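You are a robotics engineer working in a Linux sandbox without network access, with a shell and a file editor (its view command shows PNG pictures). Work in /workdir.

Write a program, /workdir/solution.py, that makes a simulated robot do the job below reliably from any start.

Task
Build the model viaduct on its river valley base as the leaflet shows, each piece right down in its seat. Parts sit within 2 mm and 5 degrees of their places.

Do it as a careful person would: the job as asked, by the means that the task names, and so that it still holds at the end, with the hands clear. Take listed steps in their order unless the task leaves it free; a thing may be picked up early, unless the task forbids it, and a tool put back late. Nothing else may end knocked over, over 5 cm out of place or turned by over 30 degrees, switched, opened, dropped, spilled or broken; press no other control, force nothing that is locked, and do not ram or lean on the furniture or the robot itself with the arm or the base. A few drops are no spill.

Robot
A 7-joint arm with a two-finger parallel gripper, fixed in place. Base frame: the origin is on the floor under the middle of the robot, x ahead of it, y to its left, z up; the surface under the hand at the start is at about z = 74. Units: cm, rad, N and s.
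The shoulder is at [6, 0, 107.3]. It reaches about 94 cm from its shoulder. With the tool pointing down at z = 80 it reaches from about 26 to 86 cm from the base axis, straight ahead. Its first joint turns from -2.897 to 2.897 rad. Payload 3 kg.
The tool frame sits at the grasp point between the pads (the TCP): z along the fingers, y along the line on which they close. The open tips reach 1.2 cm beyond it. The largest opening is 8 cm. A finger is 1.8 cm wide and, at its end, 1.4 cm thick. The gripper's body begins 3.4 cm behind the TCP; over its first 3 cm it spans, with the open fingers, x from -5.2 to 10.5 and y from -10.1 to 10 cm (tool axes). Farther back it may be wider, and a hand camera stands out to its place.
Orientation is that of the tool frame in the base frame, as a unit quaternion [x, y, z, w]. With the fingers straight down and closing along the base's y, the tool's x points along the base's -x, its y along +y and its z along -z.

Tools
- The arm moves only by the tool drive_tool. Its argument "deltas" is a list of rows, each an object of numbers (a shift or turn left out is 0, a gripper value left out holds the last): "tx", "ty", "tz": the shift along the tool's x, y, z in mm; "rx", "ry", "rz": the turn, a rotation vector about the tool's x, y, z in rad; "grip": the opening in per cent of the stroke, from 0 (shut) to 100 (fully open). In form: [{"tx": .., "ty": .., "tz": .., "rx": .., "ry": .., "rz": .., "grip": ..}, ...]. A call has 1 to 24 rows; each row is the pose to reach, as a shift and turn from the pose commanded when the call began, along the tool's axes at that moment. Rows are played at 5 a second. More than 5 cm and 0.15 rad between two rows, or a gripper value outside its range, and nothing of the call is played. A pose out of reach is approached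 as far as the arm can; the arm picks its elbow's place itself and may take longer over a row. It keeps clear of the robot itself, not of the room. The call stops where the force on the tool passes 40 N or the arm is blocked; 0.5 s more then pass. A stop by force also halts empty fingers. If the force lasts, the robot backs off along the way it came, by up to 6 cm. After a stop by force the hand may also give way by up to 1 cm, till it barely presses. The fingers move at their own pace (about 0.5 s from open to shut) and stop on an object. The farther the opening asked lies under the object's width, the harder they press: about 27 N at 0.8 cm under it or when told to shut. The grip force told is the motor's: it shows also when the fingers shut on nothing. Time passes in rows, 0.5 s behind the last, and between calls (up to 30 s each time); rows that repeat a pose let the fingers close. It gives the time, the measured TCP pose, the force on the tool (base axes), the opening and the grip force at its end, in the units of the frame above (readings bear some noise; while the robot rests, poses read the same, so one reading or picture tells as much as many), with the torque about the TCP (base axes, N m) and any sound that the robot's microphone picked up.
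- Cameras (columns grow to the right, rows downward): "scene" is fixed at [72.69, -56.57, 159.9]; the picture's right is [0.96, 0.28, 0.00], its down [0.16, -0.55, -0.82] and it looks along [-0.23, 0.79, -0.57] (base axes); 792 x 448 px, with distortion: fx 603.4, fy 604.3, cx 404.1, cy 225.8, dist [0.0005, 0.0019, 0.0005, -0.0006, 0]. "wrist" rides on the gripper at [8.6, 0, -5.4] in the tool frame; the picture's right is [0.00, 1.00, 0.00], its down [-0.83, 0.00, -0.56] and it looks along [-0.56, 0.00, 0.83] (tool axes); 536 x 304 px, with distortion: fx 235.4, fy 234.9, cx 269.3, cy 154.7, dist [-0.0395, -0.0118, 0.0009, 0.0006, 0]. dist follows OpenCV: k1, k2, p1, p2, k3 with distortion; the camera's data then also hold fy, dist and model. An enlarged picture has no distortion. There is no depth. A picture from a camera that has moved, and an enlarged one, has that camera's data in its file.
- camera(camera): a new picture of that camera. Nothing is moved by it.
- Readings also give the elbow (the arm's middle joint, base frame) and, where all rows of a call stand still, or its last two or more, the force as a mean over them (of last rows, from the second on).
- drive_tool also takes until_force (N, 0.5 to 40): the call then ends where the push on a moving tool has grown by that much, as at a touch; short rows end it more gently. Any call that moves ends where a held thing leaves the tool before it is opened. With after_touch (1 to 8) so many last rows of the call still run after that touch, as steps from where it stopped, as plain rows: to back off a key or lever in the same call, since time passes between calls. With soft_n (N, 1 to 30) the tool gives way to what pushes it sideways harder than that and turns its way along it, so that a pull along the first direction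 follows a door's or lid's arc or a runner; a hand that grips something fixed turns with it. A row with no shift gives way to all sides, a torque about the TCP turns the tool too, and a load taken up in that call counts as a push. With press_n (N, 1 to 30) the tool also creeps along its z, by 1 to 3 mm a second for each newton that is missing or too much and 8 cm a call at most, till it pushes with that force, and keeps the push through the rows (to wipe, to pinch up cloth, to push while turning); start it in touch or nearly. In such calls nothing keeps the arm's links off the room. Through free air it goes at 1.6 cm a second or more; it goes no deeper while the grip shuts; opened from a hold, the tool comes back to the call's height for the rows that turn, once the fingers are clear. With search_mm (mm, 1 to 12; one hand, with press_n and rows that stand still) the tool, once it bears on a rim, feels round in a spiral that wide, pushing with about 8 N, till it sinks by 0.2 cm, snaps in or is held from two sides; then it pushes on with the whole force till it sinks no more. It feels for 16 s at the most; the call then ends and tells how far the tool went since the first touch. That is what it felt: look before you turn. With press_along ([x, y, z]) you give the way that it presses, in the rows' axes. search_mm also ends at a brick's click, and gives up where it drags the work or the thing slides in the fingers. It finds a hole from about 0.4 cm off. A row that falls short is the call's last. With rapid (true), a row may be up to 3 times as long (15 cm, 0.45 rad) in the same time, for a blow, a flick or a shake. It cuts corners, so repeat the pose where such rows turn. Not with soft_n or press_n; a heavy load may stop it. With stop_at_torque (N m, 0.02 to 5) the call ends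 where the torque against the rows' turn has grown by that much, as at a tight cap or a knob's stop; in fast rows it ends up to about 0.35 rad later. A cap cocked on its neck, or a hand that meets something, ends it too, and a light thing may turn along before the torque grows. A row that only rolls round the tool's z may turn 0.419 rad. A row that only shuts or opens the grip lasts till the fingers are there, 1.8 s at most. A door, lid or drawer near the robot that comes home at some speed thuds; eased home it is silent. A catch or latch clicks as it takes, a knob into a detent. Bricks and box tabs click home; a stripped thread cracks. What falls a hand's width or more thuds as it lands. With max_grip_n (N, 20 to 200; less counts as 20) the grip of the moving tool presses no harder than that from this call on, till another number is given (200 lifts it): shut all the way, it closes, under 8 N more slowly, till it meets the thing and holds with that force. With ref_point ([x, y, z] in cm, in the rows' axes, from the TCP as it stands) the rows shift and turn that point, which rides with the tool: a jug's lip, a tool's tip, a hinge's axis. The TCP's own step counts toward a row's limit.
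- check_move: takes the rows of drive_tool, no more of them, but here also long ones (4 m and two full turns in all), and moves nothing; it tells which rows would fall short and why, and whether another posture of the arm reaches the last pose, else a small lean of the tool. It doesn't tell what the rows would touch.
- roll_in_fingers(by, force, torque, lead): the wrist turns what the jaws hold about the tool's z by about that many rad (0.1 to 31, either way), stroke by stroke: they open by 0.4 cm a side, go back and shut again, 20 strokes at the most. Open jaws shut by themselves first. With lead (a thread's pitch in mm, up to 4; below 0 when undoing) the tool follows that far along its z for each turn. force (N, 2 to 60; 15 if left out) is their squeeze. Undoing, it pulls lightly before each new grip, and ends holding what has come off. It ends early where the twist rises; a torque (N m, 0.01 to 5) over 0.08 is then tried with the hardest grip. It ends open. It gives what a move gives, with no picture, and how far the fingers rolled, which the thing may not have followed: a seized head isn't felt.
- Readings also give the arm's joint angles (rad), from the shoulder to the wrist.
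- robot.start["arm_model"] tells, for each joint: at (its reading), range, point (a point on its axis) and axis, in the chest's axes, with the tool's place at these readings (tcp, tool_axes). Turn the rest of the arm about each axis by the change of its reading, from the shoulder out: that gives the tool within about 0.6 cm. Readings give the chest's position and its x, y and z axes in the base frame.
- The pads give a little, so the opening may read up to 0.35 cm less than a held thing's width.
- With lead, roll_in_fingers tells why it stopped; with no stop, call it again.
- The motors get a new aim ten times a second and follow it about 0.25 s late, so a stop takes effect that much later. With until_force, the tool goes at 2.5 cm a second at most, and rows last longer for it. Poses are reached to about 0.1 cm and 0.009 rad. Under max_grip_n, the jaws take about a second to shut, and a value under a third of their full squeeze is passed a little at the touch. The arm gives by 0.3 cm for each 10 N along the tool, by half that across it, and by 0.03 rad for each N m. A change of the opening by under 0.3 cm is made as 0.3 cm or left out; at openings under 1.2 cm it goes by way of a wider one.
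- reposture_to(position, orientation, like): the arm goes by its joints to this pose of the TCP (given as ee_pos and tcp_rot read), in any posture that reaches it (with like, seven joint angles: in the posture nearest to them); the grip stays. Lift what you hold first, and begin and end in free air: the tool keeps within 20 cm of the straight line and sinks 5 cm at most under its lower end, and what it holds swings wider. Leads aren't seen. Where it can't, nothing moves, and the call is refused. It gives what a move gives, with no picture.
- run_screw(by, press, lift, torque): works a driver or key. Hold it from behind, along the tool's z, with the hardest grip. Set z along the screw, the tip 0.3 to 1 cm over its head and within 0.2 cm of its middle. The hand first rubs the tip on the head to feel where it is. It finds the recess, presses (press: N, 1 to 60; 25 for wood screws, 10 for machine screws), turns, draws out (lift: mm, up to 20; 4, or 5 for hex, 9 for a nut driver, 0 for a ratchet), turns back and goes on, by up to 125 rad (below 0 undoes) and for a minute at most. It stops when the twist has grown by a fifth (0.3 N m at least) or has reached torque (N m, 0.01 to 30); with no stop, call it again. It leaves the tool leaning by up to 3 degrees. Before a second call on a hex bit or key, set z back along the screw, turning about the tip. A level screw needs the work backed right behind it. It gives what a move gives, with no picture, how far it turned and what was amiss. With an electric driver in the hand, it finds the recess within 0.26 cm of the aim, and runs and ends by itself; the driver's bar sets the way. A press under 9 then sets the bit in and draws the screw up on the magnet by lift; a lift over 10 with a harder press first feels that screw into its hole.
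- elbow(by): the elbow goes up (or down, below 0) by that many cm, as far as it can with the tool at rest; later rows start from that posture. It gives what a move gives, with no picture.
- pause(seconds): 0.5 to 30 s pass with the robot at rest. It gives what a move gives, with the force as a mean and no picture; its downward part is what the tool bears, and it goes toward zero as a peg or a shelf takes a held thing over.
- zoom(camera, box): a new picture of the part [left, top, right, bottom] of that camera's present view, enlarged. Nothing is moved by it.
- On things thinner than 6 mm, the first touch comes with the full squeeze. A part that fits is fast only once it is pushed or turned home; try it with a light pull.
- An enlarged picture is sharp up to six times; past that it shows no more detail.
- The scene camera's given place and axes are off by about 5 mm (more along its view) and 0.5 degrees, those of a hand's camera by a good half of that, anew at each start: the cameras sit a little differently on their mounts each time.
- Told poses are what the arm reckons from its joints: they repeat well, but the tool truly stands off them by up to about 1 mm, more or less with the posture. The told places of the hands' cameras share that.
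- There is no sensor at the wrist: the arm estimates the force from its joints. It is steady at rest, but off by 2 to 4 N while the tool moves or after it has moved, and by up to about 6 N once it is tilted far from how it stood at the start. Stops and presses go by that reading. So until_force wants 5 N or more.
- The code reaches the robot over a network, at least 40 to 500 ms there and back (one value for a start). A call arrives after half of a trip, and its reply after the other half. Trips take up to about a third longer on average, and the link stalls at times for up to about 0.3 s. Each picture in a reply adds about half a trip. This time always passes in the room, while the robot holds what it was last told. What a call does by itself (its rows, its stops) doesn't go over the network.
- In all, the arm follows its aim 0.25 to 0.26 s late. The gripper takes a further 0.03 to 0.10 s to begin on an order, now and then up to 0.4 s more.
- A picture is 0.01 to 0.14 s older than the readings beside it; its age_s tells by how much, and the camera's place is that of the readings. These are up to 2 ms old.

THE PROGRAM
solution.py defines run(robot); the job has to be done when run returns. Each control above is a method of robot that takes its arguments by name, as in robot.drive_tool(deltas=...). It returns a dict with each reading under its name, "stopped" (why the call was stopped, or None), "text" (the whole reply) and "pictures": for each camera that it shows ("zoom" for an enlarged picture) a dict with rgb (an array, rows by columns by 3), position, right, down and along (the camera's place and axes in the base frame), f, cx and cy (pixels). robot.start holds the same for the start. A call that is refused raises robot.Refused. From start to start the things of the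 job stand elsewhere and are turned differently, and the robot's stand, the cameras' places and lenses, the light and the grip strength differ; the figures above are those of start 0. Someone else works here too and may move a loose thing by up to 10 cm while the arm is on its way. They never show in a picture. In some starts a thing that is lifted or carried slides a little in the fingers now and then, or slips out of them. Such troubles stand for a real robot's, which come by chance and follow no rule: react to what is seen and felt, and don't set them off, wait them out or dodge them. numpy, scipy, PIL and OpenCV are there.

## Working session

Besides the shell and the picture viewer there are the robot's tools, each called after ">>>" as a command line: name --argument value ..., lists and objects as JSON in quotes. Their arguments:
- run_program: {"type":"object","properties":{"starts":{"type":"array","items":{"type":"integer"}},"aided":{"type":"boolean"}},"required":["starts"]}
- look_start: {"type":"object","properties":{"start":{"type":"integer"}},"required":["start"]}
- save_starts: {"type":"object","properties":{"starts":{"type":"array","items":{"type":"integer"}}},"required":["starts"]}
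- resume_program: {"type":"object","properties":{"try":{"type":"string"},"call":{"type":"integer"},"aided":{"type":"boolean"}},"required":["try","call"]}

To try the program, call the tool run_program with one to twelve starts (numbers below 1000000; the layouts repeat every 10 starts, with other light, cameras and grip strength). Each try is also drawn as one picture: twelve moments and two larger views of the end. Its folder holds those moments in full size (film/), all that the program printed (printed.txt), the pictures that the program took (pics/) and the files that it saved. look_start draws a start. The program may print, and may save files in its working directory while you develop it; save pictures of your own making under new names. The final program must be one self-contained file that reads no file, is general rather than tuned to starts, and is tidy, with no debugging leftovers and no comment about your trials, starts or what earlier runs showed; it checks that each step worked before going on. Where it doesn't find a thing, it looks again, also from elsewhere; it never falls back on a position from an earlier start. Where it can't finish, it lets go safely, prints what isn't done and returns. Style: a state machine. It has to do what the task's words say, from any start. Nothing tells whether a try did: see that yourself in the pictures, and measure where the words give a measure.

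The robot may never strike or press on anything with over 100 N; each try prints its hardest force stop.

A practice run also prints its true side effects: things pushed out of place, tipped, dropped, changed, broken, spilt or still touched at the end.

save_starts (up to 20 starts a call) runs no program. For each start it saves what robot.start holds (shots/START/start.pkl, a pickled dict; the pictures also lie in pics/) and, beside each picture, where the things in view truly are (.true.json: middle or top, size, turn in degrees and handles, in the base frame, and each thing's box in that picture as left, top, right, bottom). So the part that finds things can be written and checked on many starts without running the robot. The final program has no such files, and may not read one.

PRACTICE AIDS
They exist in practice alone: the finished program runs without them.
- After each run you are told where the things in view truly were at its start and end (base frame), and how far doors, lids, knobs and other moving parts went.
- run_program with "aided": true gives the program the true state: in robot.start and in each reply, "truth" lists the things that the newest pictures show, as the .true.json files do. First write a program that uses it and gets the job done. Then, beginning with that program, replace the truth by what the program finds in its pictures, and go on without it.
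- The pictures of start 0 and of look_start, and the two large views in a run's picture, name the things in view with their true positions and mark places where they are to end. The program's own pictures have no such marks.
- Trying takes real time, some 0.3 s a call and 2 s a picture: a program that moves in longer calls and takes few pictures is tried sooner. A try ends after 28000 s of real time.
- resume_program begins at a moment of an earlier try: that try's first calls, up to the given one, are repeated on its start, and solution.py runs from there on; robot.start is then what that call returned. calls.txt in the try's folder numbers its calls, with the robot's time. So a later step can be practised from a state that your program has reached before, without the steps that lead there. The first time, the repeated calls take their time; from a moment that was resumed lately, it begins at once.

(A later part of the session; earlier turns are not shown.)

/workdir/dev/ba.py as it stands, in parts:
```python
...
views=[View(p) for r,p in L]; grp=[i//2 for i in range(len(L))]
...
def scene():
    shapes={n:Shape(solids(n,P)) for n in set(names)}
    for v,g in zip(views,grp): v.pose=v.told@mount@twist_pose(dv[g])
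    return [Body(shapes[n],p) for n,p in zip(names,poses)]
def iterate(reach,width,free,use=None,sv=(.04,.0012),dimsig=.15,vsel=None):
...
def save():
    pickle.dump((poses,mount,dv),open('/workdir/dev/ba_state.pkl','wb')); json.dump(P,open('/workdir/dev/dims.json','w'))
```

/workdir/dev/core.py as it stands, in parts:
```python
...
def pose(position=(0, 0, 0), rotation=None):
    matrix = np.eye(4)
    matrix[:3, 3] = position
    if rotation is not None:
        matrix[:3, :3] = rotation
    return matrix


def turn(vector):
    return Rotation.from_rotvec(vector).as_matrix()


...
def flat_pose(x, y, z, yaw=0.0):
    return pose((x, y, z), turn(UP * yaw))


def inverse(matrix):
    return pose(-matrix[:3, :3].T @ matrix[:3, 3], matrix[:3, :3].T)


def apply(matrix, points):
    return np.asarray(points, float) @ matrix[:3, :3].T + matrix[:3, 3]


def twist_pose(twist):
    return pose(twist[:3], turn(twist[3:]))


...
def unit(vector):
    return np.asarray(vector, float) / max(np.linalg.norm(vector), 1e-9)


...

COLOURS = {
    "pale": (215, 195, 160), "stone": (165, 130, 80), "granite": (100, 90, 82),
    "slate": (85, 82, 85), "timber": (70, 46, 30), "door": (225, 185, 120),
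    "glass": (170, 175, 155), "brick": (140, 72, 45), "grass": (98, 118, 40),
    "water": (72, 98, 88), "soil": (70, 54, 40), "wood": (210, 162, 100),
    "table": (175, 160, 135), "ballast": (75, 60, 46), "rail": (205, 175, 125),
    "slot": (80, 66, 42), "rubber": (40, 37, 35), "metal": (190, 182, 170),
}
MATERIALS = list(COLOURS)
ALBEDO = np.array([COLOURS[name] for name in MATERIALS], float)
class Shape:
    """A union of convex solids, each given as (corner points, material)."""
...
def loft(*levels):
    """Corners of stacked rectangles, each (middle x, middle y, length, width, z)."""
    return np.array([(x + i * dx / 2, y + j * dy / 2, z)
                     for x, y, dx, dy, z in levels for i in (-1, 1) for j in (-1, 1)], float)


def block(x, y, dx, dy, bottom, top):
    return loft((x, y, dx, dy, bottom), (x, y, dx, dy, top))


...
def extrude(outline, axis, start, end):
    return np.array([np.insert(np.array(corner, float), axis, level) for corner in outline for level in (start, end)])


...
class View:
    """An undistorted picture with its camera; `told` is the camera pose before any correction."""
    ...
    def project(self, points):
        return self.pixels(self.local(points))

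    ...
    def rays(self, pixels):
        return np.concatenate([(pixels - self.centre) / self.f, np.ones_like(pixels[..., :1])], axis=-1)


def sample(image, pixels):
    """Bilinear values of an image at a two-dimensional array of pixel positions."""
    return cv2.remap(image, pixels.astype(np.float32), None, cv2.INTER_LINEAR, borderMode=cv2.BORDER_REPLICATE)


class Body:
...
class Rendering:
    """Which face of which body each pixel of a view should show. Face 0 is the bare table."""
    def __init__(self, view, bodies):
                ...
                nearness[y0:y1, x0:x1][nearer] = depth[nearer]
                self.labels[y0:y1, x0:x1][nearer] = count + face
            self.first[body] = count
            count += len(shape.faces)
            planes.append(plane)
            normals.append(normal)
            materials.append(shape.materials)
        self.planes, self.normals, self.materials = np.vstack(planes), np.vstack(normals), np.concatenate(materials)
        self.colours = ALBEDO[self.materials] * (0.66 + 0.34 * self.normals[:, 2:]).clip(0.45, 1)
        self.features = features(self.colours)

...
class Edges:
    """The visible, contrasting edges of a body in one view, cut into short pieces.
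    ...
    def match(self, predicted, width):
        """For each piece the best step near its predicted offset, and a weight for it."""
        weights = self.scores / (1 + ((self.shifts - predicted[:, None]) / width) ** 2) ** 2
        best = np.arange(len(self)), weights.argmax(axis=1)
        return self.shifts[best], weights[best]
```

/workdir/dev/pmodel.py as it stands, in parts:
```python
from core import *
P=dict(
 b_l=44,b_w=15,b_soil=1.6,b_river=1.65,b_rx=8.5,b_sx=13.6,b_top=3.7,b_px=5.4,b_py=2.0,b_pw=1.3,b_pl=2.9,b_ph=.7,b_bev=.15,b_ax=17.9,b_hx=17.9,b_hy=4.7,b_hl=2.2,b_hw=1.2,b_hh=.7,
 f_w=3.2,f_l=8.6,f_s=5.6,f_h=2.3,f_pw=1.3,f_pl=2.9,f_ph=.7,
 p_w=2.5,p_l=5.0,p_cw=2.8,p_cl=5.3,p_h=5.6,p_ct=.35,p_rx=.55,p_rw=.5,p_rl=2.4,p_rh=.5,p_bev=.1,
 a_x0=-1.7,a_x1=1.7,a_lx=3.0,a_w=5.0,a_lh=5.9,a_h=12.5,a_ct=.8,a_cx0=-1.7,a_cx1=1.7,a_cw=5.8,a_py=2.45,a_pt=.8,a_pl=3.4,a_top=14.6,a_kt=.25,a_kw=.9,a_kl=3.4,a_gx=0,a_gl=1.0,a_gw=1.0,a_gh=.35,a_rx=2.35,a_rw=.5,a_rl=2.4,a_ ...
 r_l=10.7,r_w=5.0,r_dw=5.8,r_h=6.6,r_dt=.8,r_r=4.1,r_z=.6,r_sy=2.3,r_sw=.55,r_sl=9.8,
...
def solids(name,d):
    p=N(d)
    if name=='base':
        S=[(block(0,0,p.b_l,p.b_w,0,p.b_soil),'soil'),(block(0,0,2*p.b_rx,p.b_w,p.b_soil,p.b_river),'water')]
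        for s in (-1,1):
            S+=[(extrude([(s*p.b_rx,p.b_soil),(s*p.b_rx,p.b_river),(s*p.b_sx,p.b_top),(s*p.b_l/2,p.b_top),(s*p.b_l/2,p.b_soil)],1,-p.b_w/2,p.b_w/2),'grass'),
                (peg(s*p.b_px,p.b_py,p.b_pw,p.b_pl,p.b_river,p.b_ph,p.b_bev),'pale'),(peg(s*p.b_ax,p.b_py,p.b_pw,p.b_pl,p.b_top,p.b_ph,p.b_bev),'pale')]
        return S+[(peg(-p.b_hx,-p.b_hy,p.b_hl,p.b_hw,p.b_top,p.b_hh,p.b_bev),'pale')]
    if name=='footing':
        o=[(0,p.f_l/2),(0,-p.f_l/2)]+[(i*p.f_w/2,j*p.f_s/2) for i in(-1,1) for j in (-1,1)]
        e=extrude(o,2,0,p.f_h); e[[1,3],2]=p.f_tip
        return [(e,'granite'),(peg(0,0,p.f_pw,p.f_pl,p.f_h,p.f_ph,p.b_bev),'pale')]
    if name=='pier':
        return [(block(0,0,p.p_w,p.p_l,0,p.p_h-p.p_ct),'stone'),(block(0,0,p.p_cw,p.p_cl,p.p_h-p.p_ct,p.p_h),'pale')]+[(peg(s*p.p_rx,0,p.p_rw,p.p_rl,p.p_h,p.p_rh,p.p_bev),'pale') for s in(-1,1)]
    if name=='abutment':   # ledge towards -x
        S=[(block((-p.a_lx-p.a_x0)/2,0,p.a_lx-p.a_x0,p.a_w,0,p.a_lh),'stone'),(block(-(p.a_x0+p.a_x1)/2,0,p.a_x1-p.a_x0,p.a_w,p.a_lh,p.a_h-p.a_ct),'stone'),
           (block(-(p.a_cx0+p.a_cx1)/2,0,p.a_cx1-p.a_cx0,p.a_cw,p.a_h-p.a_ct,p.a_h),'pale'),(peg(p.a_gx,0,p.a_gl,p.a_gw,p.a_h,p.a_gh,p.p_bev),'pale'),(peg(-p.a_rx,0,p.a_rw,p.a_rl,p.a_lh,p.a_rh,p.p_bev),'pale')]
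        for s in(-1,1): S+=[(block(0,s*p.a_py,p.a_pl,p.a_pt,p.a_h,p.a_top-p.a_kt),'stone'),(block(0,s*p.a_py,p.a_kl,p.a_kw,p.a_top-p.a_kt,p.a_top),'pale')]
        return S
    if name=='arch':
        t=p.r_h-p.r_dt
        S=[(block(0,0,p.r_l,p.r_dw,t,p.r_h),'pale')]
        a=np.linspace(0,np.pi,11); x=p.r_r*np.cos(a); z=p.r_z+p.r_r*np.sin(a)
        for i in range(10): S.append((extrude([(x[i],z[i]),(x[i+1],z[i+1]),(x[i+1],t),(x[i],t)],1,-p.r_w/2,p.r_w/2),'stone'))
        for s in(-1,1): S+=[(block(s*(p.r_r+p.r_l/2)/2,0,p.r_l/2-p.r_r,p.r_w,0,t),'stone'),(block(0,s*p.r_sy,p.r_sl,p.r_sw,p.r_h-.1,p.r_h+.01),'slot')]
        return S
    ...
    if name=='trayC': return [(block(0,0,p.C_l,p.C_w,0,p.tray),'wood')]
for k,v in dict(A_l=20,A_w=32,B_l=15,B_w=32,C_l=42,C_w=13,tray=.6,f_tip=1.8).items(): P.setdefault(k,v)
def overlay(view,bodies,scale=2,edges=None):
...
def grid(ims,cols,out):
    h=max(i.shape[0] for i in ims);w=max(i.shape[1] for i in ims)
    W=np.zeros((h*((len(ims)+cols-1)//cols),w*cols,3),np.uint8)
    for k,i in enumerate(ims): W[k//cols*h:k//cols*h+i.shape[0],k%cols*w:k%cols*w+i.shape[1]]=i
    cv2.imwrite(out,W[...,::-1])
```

View /tmp/a.png

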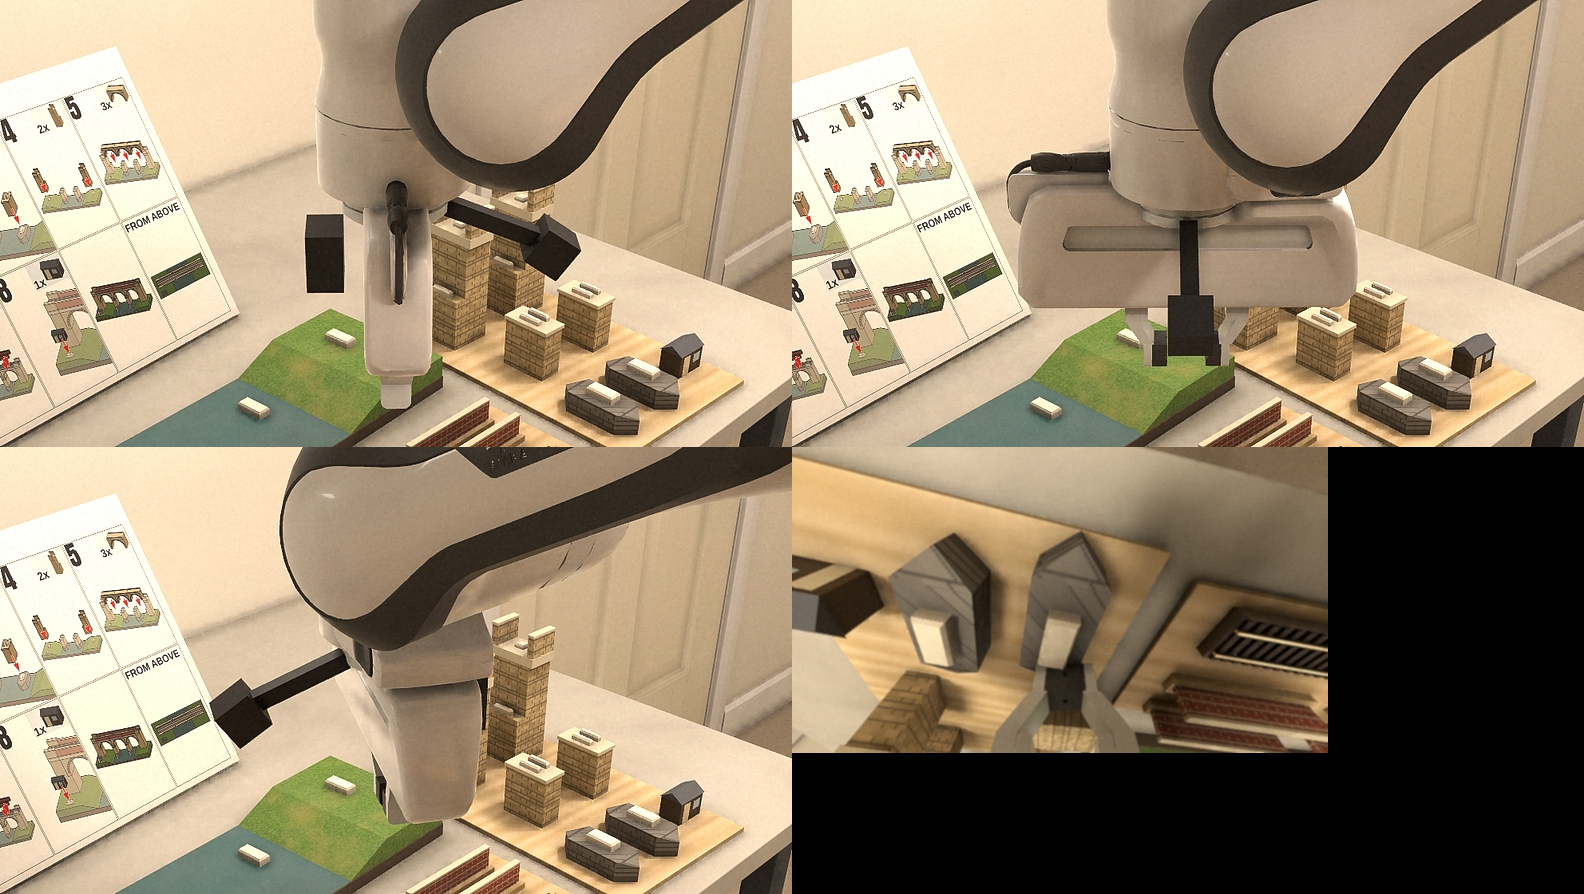

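View /tmp/b.png

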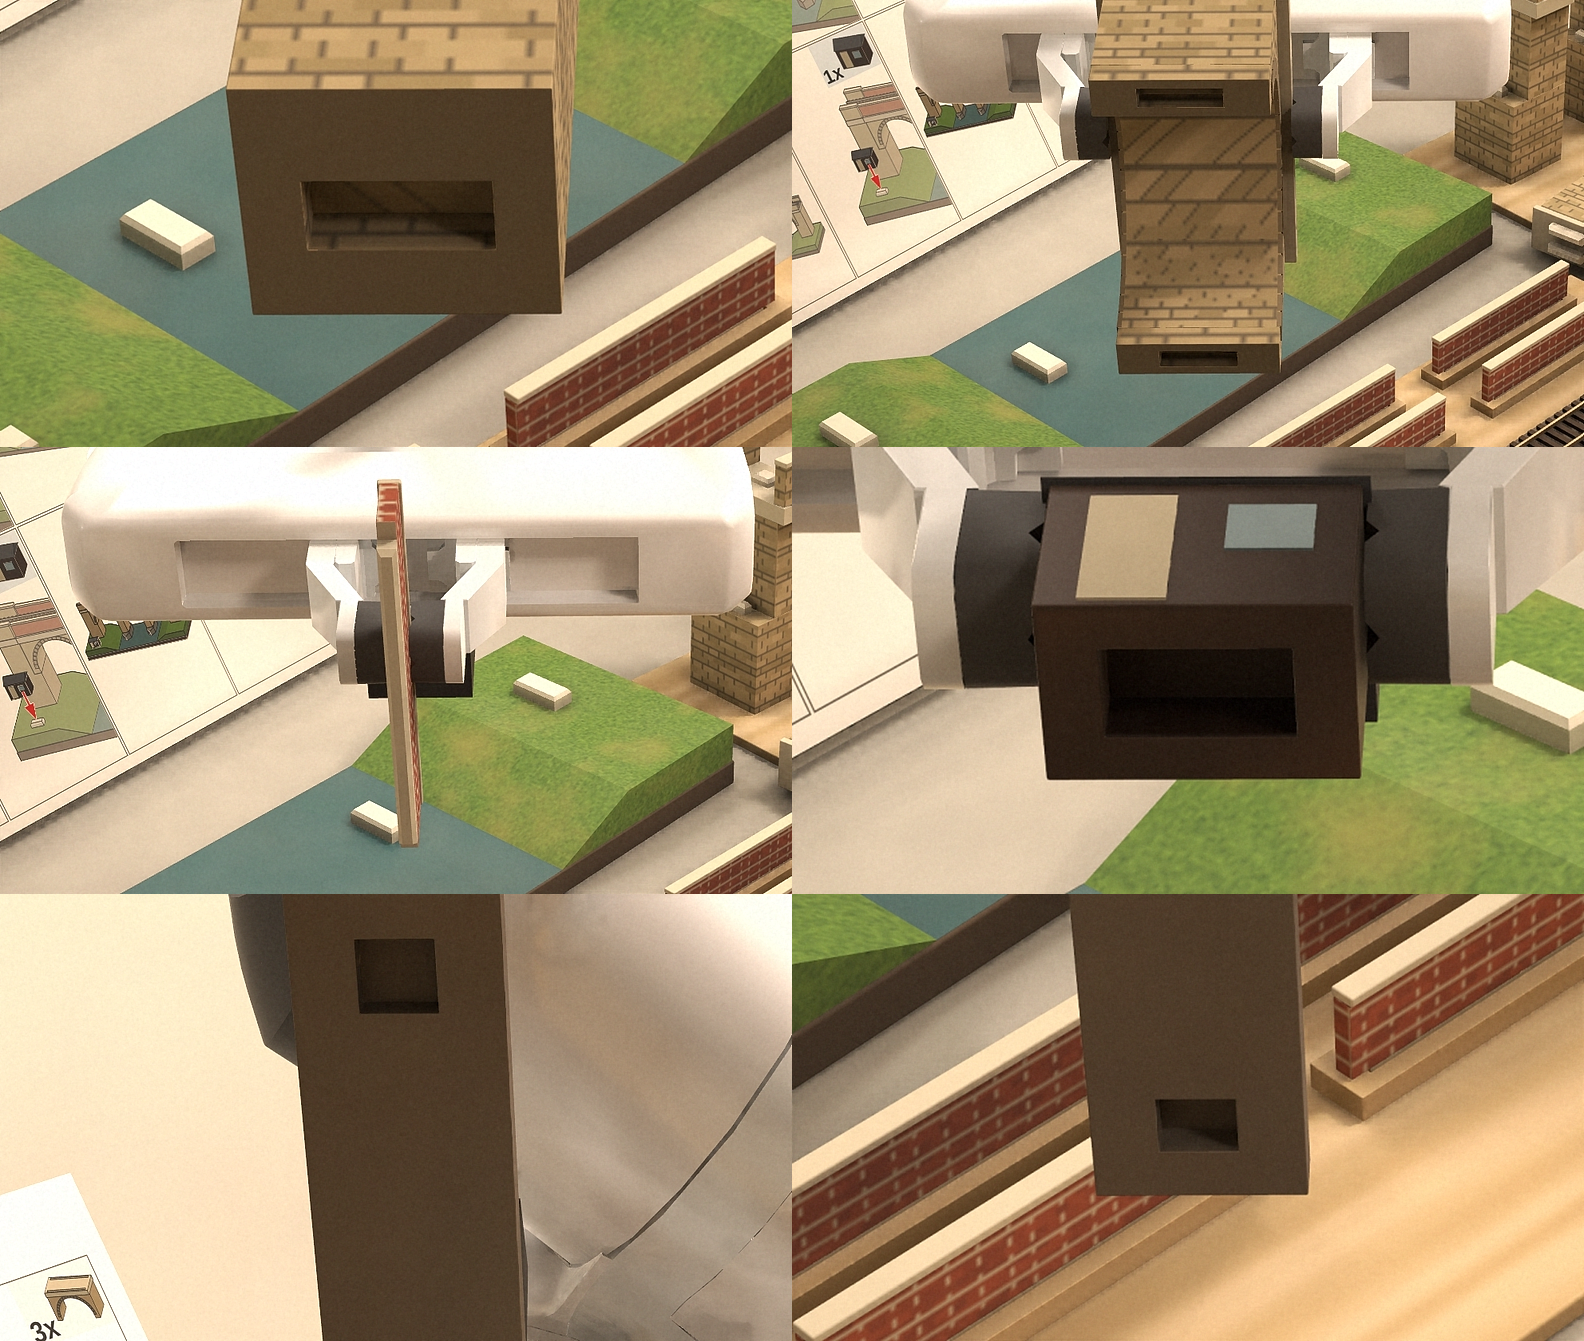

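```bash
cd /workdir
python3 - <<'E'
import cv2,numpy as np
def H(src,dst,pts):
    h=cv2.getPerspectiveTransform(np.float32(src),np.float32(dst)); return cv2.perspectiveTransform(np.float32([pts]),h)[0].round(3).tolist()
def sub(f,pts):
    g=cv2.imread(f).astype('f4'); g=np.log(g.mean(2)+5).astype('f4')
    return cv2.cornerSubPix(g,np.float32(pts),(4,4),(-1,-1),(3,30,.01))
a=sub('/tmp/x16.png',[(228,88),(552,89),(562,314),(252,313),(302,181),(494,181),(496,249),(307,249)]); print(a.round(1).tolist())
print('abut',H(a[:4],[(-3.014,-2.5),(-3.014,2.5),(1.632,2.5),(1.632,-2.5)],a[4:]))
a=sub('/tmp/x20.png',[(298,81),(481,83),(489,374),(325,371),(345,89),(431,90),(431,106),(346,106),(368,352),(446,353),(446,366),(368,365)]); print(a.round(1).tolist())
print('arch',H(a[:4],[(-5.36,-2.5),(-5.36,2.5),(5.36,2.5),(5.36,-2.5)],a[4:]))
a=sub('/tmp/x28.png',[(240,158),(560,158),(568,331),(255,332),(301,202),(503,202),(505,289),(306,290)]); print(a.round(1).tolist())
print('hut',H(a[:4],[(-1.8,-1.2),(1.8,-1.2),(1.8,1.2),(-1.8,1.2)],a[4:]))
im=cv2.imread('/tmp/x16.png')[180:290,100:235]; A=cv2.resize(im,None,fx=4,fy=4,interpolation=cv2.INTER_CUBIC)
im=cv2.imread('/tmp/x24.png'); B=cv2.resize(im[25:135,355:425],None,fx=4,fy=4,interpolation=cv2.INTER_CUBIC); C=cv2.resize(im[305:415,375:445],None,fx=4,fy=4,interpolation=cv2.INTER_CUBIC)
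D=cv2.resize(cv2.imread('runs/003_start6/z10.png')[40:150,280:370],None,fx=4,fy=4,interpolation=cv2.INTER_CUBIC)
E=cv2.resize(cv2.imread('runs/003_start6/z10.png')[275:385,430:560],None,fx=4,fy=4,interpolation=cv2.INTER_CUBIC)
F=np.hstack([A,B,C,E]); 
W=[cv2.imread(f'/tmp/x{i}.png') for i in (15,19,23,27,31,'01')]
G=np.vstack([np.hstack(W[:3]),np.hstack(W[3:])])
cv2.imwrite('/tmp/a.png',np.vstack([F[:,:1608],G]))
E
```

```text
[[224.5, 87.4000015258789], [551.2999877929688, 88.4000015258789], [561.0, 313.20001220703125], [252.6999969482422, 314.29998779296875], [300.6000061035156, 181.39999389648438], [491.29998779296875, 180.5], [495.29998779296875, 246.6999969482422], [307.29998779296875, 250.10000610351562]]
abut [[-1.1540000438690186, -1.4980000257492065], [-1.1749999523162842, 1.4900000095367432], [0.19900000095367432, 1.4919999837875366], [0.26499998569488525, -1.5089999437332153]]
[[295.6000061035156, 80.0], [481.0, 83.0], [487.6000061035156, 372.3999938964844], [326.6000061035156, 373.5], [344.1000061035156, 88.80000305175781], [430.5, 88.30000305175781], [430.5, 106.4000015258789], [345.3999938964844, 106.5], [368.6000061035156, 352.20001220703125], [443.8999938964844, 351.3999938964844], [444.70001220703125, 365.3999938964844], [367.6000061035156, 365.3999938964844]]
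arch [[-5.1020002365112305, -1.2259999513626099], [-5.1620001792907715, 1.1150000095367432], [-4.573999881744385, 1.093000054359436], [-4.531000137329102, -1.2309999465942383], [4.484000205993652, -1.1549999713897705], [4.4679999351501465, 1.1610000133514404], [5.052999973297119, 1.1670000553131104], [5.0329999923706055, -1.218000054359436]]
[[238.6999969482422, 158.10000610351562], [561.7000122070312, 159.6999969482422], [567.5, 330.79998779296875], [255.1999969482422, 331.6000061035156], [301.0, 202.0], [499.3999938964844, 201.60000610351562], [504.0, 285.5], [306.0, 290.0]]
hut [[-1.1540000438690186, -0.6110000014305115], [1.0759999752044678, -0.6240000128746033], [1.0839999914169312, 0.5479999780654907], [-1.180999994277954, 0.6100000143051147]]
```

View /tmp/a.png

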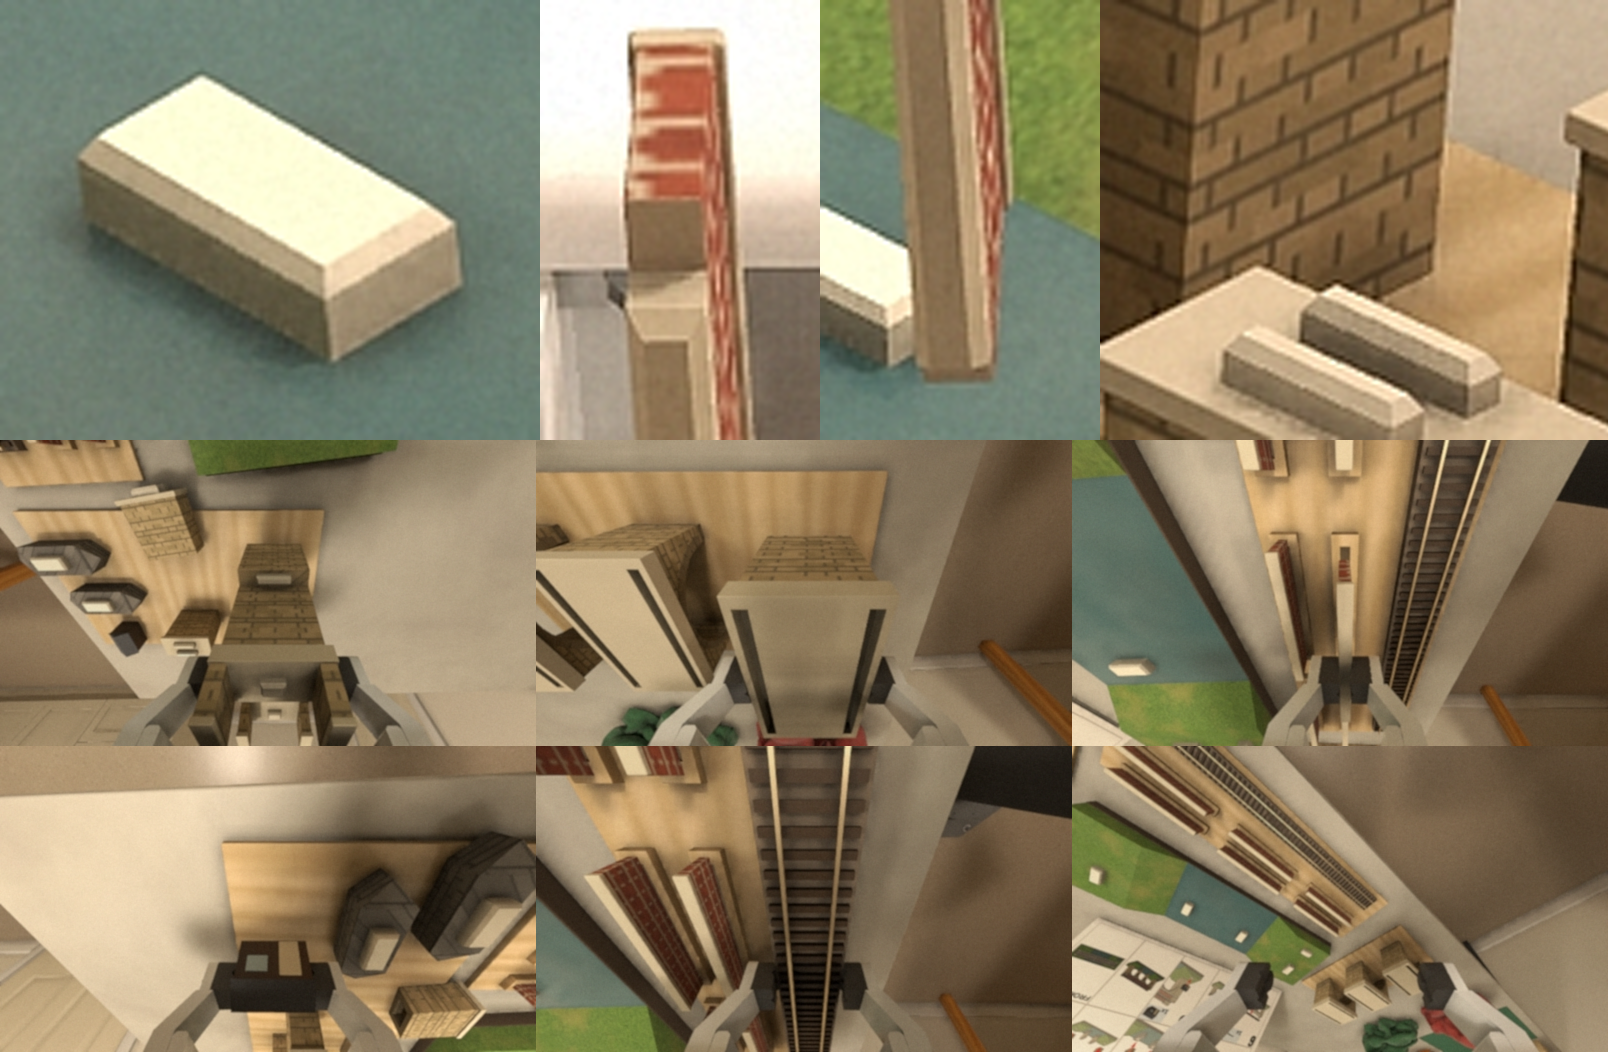

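```bash
cd /workdir/dev; python3 - <<'E'
s=open('pmodel.py').read()
s=s.replace("(block(0,0,2*p.b_rx,p.b_w,p.b_soil,p.b_river),'water')","(block(0,0,2*p.b_rx,p.b_ww,p.b_soil,p.b_river),'water')")
s=s.replace("(s*p.b_l/2,p.b_top),(s*p.b_l/2,p.b_soil)],1,-p.b_w/2,p.b_w/2)","(s*p.b_gl/2,p.b_top),(s*p.b_gl/2,p.b_soil)],1,-p.b_gw/2,p.b_gw/2)")
s=s.replace("f_tip=1.8)","f_tip=1.8,b_ww=14.8,b_gw=14.8,b_gl=43.8,t_sp=.8,t_sw=.38,t_sh=1.05,a_px=0,r_ring=5.1)")
s=s.replace("block(0,s*p.a_py,p.a_pl","block(p.a_px,s*p.a_py,p.a_pl").replace("block(0,s*p.a_py,p.a_kl","block(p.a_px,s*p.a_py,p.a_kl")
open('pmodel.py','w').write(s)
E
python3 -c "
from ba import *
import ba
P.update(b_bev=.15,p_bev=.14,b_w=15,b_ph=.8,f_ph=.8,p_rh=.6,a_rh=.6,a_gh=.6,b_hh=.7,b_soil=1.36,b_river=1.42)
for reach,w in [(6,3),(5,2),(5,2),(4,2)]: sd=iterate(reach,w,lambda k:k not in('tray','t_l','b_bev','p_bev'),dimsig=.1)
print(' '.join(f'{k}={P[k]:.3f}'+('?' if sd.get(k,0)>.03 else '') for k in P if k[0] in 'bfpa'))
save(); B=scene()
def ortho(v,T,z,x0,x1,y0,y1,res):
    u,w=np.meshgrid(np.arange(x0,x1,1/res),np.arange(y1,y0,-1/res)); return sample(v.rgb,v.project(apply(T,np.stack([u,w,u*0+z],-1)))).astype(np.uint8)
T=poses[10]
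o=ortho(views[40],T,1.05,-20,20,-2,2,40); g=o[[45-12,45-10,115+10,115+12]].astype(float).mean((0,2)); g=o[60:100].astype(float).mean((0,2))
x=np.arange(-20,20,1/40); m=abs(x)<15
fs=np.linspace(.6,1.1,2000); c=[((g[m]-g[m].mean())*np.exp(2j*np.pi*x[m]/f)).sum() for f in fs]; k=np.argmax(np.abs(c)); print(fs[k],np.angle(c[k]))
ims=[ortho(views[45],T,1.05,-20,-14,-2,2,100),ortho(views[47],T,1.05,14,20,-2,2,100)]
for i in ims: i[:20,::50]=(255,0,0); i[::50,:20]=(255,0,0)
grid(ims+[overlay(views[i],B,1.5)[:400,100:700] for i in (19,29,35,51)],3,'/tmp/a.png')
"
```

```text
15431 rms 0.209 inl 0.91 mount [ 0.0637 -0.0959 -0.142  -0.0002 -0.0041 -0.0017] bias [-0.0719  0.1087 -0.0229 -0.0002]
15964 rms 0.181 inl 0.91 mount [ 0.0634 -0.0984 -0.1389 -0.0004 -0.0041 -0.0017] bias [-0.0556  0.0984 -0.0053 -0.0002]
15853 rms 0.18 inl 0.91 mount [ 0.0635 -0.0997 -0.1394 -0.0004 -0.0041 -0.0017] bias [-0.0631  0.0987 -0.011  -0.0002]
15853 rms 0.18 inl 0.91 mount [ 0.0636 -0.0999 -0.1392 -0.0004 -0.0041 -0.0017] bias [-0.0618  0.099  -0.0109 -0.0002]
b_l=43.951? b_w=14.842 b_soil=1.351 b_river=1.440 b_rx=8.525 b_sx=13.485? b_top=3.637 b_px=5.395 b_py=2.011 b_pw=1.342 b_pl=2.971 b_ph=0.779 b_bev=0.150 b_ax=17.491 b_hx=17.504 b_hy=4.968 b_hl=2.164? b_hw=1.201? b_hh=0.667 f_w=3.194 f_l=8.616 f_s=5.622 f_h=2.218 f_pw=1.344 f_pl=2.962 f_ph=0.765 p_w=2.506 p_l=4.983 p_cw=2.783 p_cl=5.273 p_h=5.484 p_ct=0.353 p_rx=0.645 p_rw=0.575 p_rl=2.357 p_rh=0.595 p_bev=0.140 a_x0=-1.636? a_x1=1.751? a_lx=3.011? a_w=4.995 a_lh=5.483 a_h=12.091 a_ct=0.973 a_cx0=-1.642? a_cx1=1.754? a_cw=5.790 a_py=2.428 a_pt=0.749 a_pl=3.293 a_top=14.580 a_kt=0.256 a_kw=0.829 a_kl=3.386? a_gx=-0.069? a_gl=1.032? a_gw=1.232? a_gh=0.712? a_rx=2.378? a_rw=0.597? a_rl=2.319? a_rh=0.569? f_tip=1.609 b_ww=14.912 b_gw=14.800 b_gl=43.803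 a_px=-0.004?
0.6817908954477239 -0.33504764063269254
```

View /tmp/a.png

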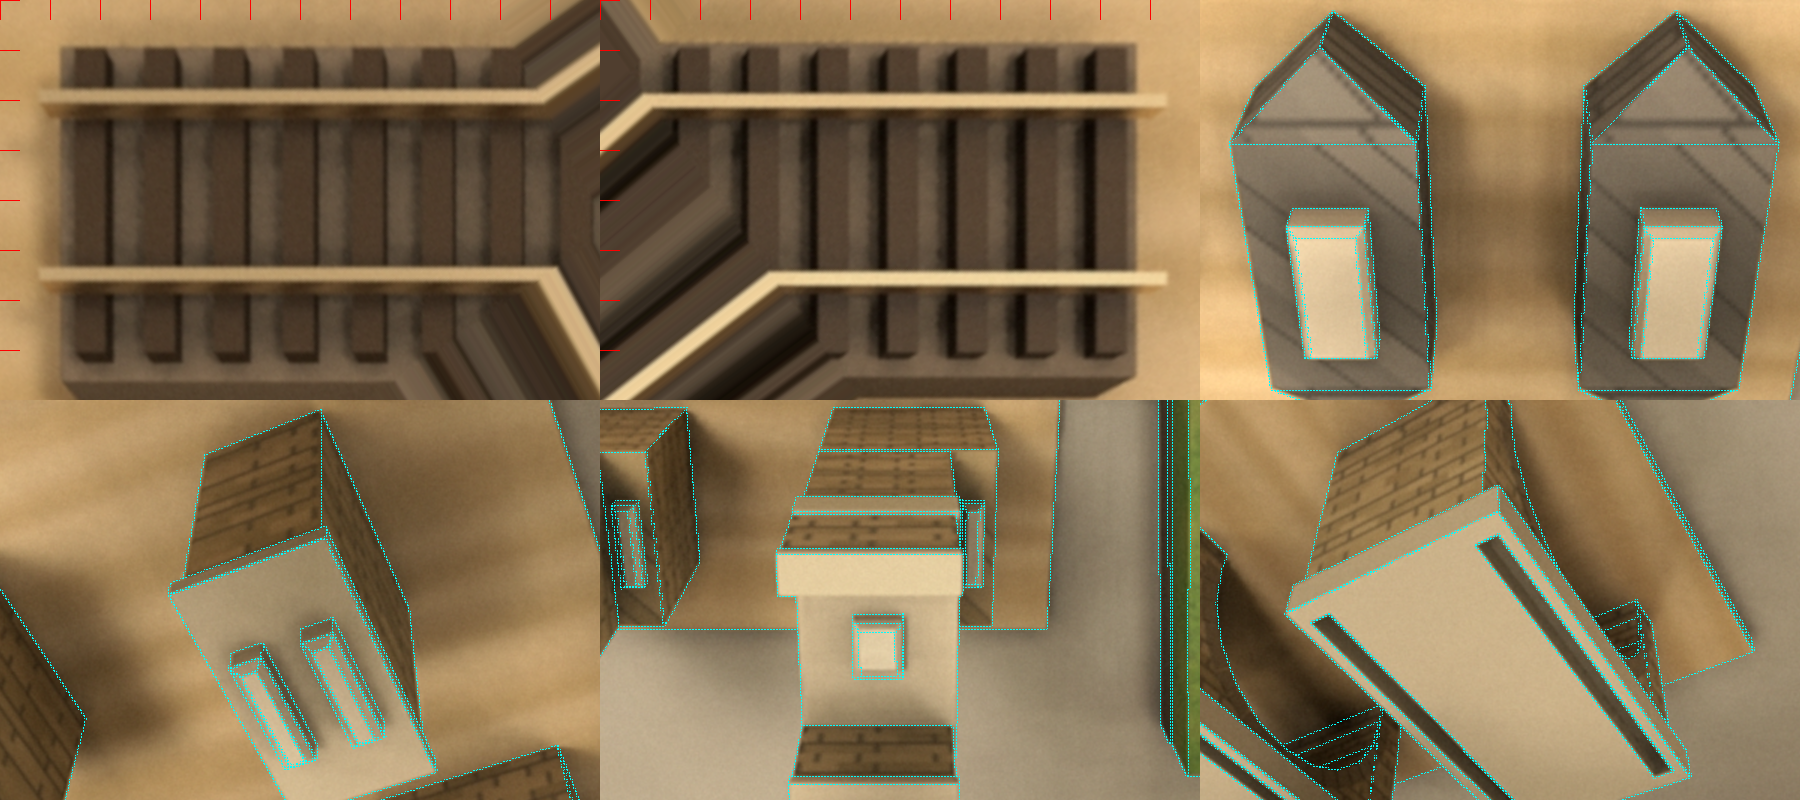

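```bash
cd /workdir/dev; python3 -c "
from ba import *
import collections
B=scene(); acc=collections.defaultdict(list); col=collections.defaultdict(list)
for v in views:
    R=Rendering(v,B)
    er=cv2.erode(R.labels.astype('f4'),np.ones((5,5)))==cv2.dilate(R.labels.astype('f4'),np.ones((5,5)))
    wood=np.median(v.rgb[er&(R.materials[R.labels]==MATERIALS.index('wood'))],0) if (er&(R.materials[R.labels]==MATERIALS.index('wood'))).sum()>2000 else None
    for l in np.unique(R.labels[er]):
        m=er&(R.labels==l)
        if m.sum()>60 and l and wood is not None: col[MATERIALS[R.materials[l]],round(R.normals[l,2]*2)/2].append(np.median(v.rgb[m],0))
    for n,b in zip(names,B):
        E=Edges(R,b,4)
        if not len(E): continue
        s,w=E.match(np.zeros(len(E)),2)
        for e,ss,ww,g,ex in zip(E.edge,s,w,E.gradient,E.expected): acc[n,e].append((ss*np.sign(ex[0]),ww,np.linalg.norm(g)))
sh={n:b.shape for n,b in zip(names,B)}
for (n,e),a in sorted(acc.items()):
    a=np.array(a)
    if len(a)<25 or n.startswith('tray'): continue
    m=(a[:,0]*a[:,1]).sum()/a[:,1].sum(); sd=np.sqrt(((a[:,0]-m)**2*a[:,1]).sum()/a[:,1].sum())
    if abs(m)>.3 or sd>.45 or a[:,1].mean()<.5: print(n,sh[n].points[sh[n].edges[e,:2]].round(1).tolist(),len(a),'mean %.2f sd %.2f w %.2f'%(m,sd,a[:,1].mean()))
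for k,c in sorted(col.items()): print(k,len(c),np.median(c,0).round(),np.std(np.log(np.array(c)[:,1]+14)).round(2),end=' | ')
"
```

```text
abutment [[-3.0, -2.5, 0.0], [-3.0, -2.5, 5.5]] 37 mean 0.00 sd 0.33 w 0.45
abutment [[-3.0, -2.5, 5.5], [-3.0, 2.5, 5.5]] 42 mean -0.07 sd 0.39 w 0.22
abutment [[-1.8, -2.5, 5.5], [-1.8, 2.5, 5.5]] 25 mean 1.03 sd 1.15 w 0.06
abutment [[-1.8, -2.9, 12.1], [1.6, -2.9, 12.1]] 25 mean -0.83 sd 0.33 w 0.43
abutment [[1.6, -2.9, 12.1], [1.6, 2.9, 12.1]] 30 mean -0.07 sd 0.35 w 0.37
arch [[5.4, -2.9, 6.6], [5.4, 2.9, 6.6]] 136 mean -0.09 sd 0.20 w 0.38
arch [[-5.4, -2.5, 0.0], [-5.4, -2.5, 5.7]] 52 mean 0.15 sd 0.19 w 0.50
arch [[-4.2, -2.5, 0.0], [-4.2, 2.5, 0.0]] 34 mean -0.11 sd 0.52 w 0.29
arch [[5.4, -2.5, 0.0], [5.4, -2.5, 5.7]] 54 mean -0.01 sd 0.30 w 0.44
arch [[5.4, -2.5, 0.0], [5.4, 2.5, 0.0]] 110 mean -0.19 sd 0.29 w 0.49
base [[-22.0, -7.4, 1.4], [22.0, -7.4, 1.4]] 230 mean 0.13 sd 0.51 w 0.57
footing [[0.0, 4.3, 0.0], [0.0, 4.3, 1.6]] 32 mean -0.11 sd 0.33 w 0.50
footing [[1.6, -2.8, 0.0], [1.6, 2.8, 0.0]] 128 mean -0.27 sd 0.34 w 0.46
footing [[0.7, -1.5, 2.2], [0.7, 1.5, 2.2]] 38 mean 0.70 sd 0.49 w 0.19
footing [[-0.5, 1.3, 3.0], [0.5, 1.3, 3.0]] 25 mean -0.74 sd 0.27 w 0.63
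holder [[-5.6, -0.8, 0.0], [-5.6, 0.8, 0.0]] 38 mean 0.25 sd 0.51 w 0.41
holder [[-5.6, 0.8, 0.6], [5.6, 0.8, 0.6]] 105 mean 0.06 sd 0.39 w 0.31
hut [[-1.8, -1.2, 0.0], [1.8, -1.2, 0.0]] 25 mean -0.47 sd 0.26 w 0.69
parapet [[5.3, -0.3, 0.7], [5.3, -0.3, 2.7]] 53 mean -0.36 sd 0.40 w 0.68
parapet [[-5.3, -0.3, 2.7], [5.3, -0.3, 2.7]] 138 mean 0.05 sd 0.42 w 0.47
parapet [[-5.3, 0.3, 2.9], [5.3, 0.3, 2.9]] 226 mean -0.08 sd 0.14 w 0.50
pier [[1.3, 2.5, 0.0], [1.3, 2.5, 5.1]] 50 mean -0.15 sd 0.26 w 0.48
pier [[1.4, -2.6, 5.5], [1.4, 2.6, 5.5]] 102 mean -0.08 sd 0.37 w 0.45
pier [[-0.9, -1.2, 5.5], [-0.9, 1.2, 5.5]] 35 mean 0.53 sd 0.74 w 0.40
pier [[0.4, -1.2, 5.9], [0.4, 1.2, 5.9]] 29 mean 0.12 sd 0.54 w 0.63
pier [[0.9, -1.2, 5.5], [0.9, 1.2, 5.5]] 27 mean -0.13 sd 0.50 w 0.41
track [[-19.5, -1.7, 0.8], [19.5, -1.7, 0.8]] 126 mean -0.05 sd 0.21 w 0.41
track [[-19.5, -1.7, 0.0], [19.5, -1.7, 0.0]] 110 mean -0.10 sd 0.11 w 0.48
track [[19.5, -1.7, 0.8], [19.5, 1.7, 0.8]] 25 mean -0.03 sd 0.29 w 0.48
track [[-19.5, 0.8, 1.1], [19.5, 0.8, 1.1]] 69 mean -0.39 sd 1.21 w 0.06
('ballast', 0.0) 12 [54. 40. 26.] 0.22 | ('ballast', 1.0) 18 [76. 60. 46.] 0.14 | ('brick', 0.0) 70 [78. 45. 28.] 0.13 | ('door', 0.0) 6 [173. 144. 100.] 0.08 | ('glass', 0.0) 5 [132. 128. 107.] 0.06 | ('granite', 0.0) 64 [56. 45. 32.] 0.23 | ('granite', 1.0) 63 [119. 104.  85.] 0.19 | ('grass', 0.0) 32 [64. 71. 30.] 0.14 | ('grass', 1.0) 69 [111. 123.  58.] 0.12 | ('pale', 0.0) 108 [136. 114.  80.] 0.23 | ('pale', 0.5) 10 [163. 140. 106.] 0.21 | ('pale', 1.0) 191 [212. 186. 146.] 0.15 | ('rail', 0.0) 3 [77. 55. 31.] 0.05 | ('rail', 1.0) 6 [234. 205. 152.] 0.13 | ('slate', 0.0) 6 [57. 50. 42.] 0.11 | ('slate', 1.0) 21 [93. 87. 78.] 0.16 | ('slot', 1.0) 29 [76. 62. 44.] 0.14 | ('soil', 0.0) 24 [44. 34. 24.]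 0.14 | ('stone', 0.0) 317 [102.  80.  48.] 0.23 | ('stone', 1.0) 12 [112.  91.  60.] 0.12 | ('timber', 0.0) 20 [58. 43. 26.] 0.19 | ('water', 1.0) 23 [ 85. 104.  92.] 0.08 | ('wood', 0.0) 52 [88. 65. 38.] 0.22 | ('wood', 1.0) 127 [158. 126.  84.] 0.23 | 
```

```bash
cd /workdir
cd dev; python3 - <<'E'
s=open('core.py').read()
a=s.index('COLOURS = {'); b=s.index('MATERIALS =')
s=s[:a]+'''COLOURS = {
    "pale": (212, 186, 146), "stone": (158, 126, 78), "granite": (104, 90, 72), "slate": (93, 86, 77),
    "timber": (90, 68, 42), "door": (265, 222, 156), "glass": (205, 200, 168), "brick": (124, 72, 45),
    "grass": (108, 120, 54), "water": (85, 104, 92), "soil": (70, 54, 38), "wood": (192, 150, 96),
    "table": (172, 156, 128), "ballast": (92, 75, 56), "sleeper": (76, 58, 42), "rail": (230, 200, 148),
    "slot": (76, 62, 44), "rubber": (48, 42, 36), "metal": (190, 175, 150),
}
'''+s[b:]
s=s.replace("(0.66 + 0.34 * self.normals[:, 2:]).clip(0.45, 1)","(0.63 + 0.37 * self.normals[:, 2:]).clip(0.45, 1)")
open('core.py','w').write(s)
E
cp core.py core_ba.py; sed -i 's/^from core import/from core_ba import/' pmodel.py
python3 - <<'E'
from pmodel import *
import pickle
L=pickle.load(open('/workdir/runs/006_start6/log.pkl','rb'))
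def hand(g):
    S=[(loft((0,0,4.2,20.2,-3.4),(0,0,4.4,20.2,-7.5),(0,0,6.2,19,-10)),'metal'),(block(-4.1,0,2.2,2.6,-8.8,-4.9),'rubber'),
       (apply(pose((8.6,0,-5.4),turn([0,-.597,0])),block(0,0,2.4,2.4,-2.5,0)),'rubber'),
       (extrude([(4.5*np.cos(a),4.5*np.sin(a)) for a in np.arange(12)*np.pi/6],2,-24,-10.5),'metal')]
    for s in (-1,1): S+=[(block(0,s*(g/2+.7),1.8,1.4,-.9,1.2),'rubber'),(loft((0,s*(g/2+1.15),2,.7,-.9),(0,s*(g/2+2.0),2.1,1.2,-3.4)),'metal')]
    return Shape(S)
ims=[]
for i in (0,2,1,3):
    t,r,p=L[i]; v=View(p); T=pose(r['ee_pos'],Rotation.from_quat(r['tcp_rot']).as_matrix())
    if i%2: v.pose=v.told@twist_pose([0.0636,-0.0999,-0.1392,-0.0004,-0.0041,-0.0017])
    o=overlay(v,[Body(hand(r['finger_gap']),T)],2 if i%2==0 else 2)
    ims.append(o[100:850,400:1300] if i%2==0 else o[330:,90:990])
cv2.imwrite('/tmp/a.png',np.vstack([np.hstack(ims[:2]),np.hstack(ims[2:])])[...,::-1])
# leaflet corners
def bp(i,uv,z):
    p=pickle.load(open(f'/workdir/shots/{i}/start.pkl','rb'))['pictures']['scene']; v=View(p); d=v.pose[:3,:3]@v.rays(np.array(uv,float)); return v.pose[:3,3]+d*(z-v.pose[2,3])/d[2],v.pose[:3,3],d
C={0:[(436,166),(539,233),(480,68),(598,120)],1:[(230,247),(294,120),(109,148),(212,28)],2:[(218,245),(334,137),(136,172),(277,33)],3:[(230,299),(335,182),(117,180),(266,76)],4:[(511,163),(574,253),(576,80),(671,147)],5:[(543,216),(628,337),(626,106),(761,217)],6:[(185,258),(342,176),(100,104),(285,47)],7:[(502,211),(599,328),(571,107),(713,228)],8:[(218,254),(331,148),(135,146),(274,43)],9:[(222,296),(341,184),(120,187),(282,78)]}
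for i,c in C.items():
    t=json.load(open(f'/workdir/shots/{i}/pics/000_scene.true.json'))['things'][0]; B=inverse(flat_pose(*t['centre'][:2],74,np.radians(t['yaw'])))
    a,b=bp(i,c[0],74)[0],bp(i,c[1],74)[0]; e=unit(b-a); _,o,d=bp(i,c[2],74); top=o+d*((a-o)@e)/(d@e)
    print(i,a.round(0),b.round(0),'top',top.round(0),'in base',apply(B,a).round(0),apply(B,b).round(0),apply(B,top).round(0))
E
```

```text
0 [38. 93. 74.] [70. 68. 74.] top [ 47. 104. 100.] in base [-31.  16.   0.] [ 8. 25.  0.] [-35.  29.  26.]
1 [51. 89. 74.] [84. 60. 74.] top [ 61. 101. 100.] in base [-19.  25.   0.] [24. 31.  0.] [-22.  40.  26.]
2 [48. 89. 74.] [69. 54. 74.] top [ 69. 102.  82.] in base [-17.  24.   0.] [22. 12.  0.] [-10.  48.   8.]
3 [40. 95. 74.] [65. 61. 74.] top [ 52. 104.  99.] in base [-30.  21.   0.] [12. 17.  0.] [-28.  37.  25.]
4 [37. 97. 74.] [68. 66. 74.] top [ 47. 107.  99.] in base [-34.  17.   0.] [10. 22.  0.] [-35.  32.  25.]
5 [42. 81. 74.] [77. 67. 74.] top [ 47.  93. 102.] in base [-17.  16.   0.] [19. 28.  0.] [-21.  29.  28.]
6 [39. 86. 74.] [70. 60. 74.] top [50. 99. 99.] in base [-22.  17.   0.] [19. 17.  0.] [-22.  33.  25.]
7 [51. 76. 74.] [86. 60. 74.] top [ 56.  88. 102.] in base [-8. 16.  0.] [29. 27.  0.] [-11.  29.  28.]
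8 [48. 93. 74.] [70. 57. 74.] top [ 61. 101. 100.] in base [-21.  28.   0.] [19. 16.  0.] [-17.  42.  26.]
9 [36. 96. 74.] [58. 62. 74.] top [ 47. 104. 101.] in base [-32.  23.   0.] [ 8. 13.  0.] [-29.  36.  27.]
```

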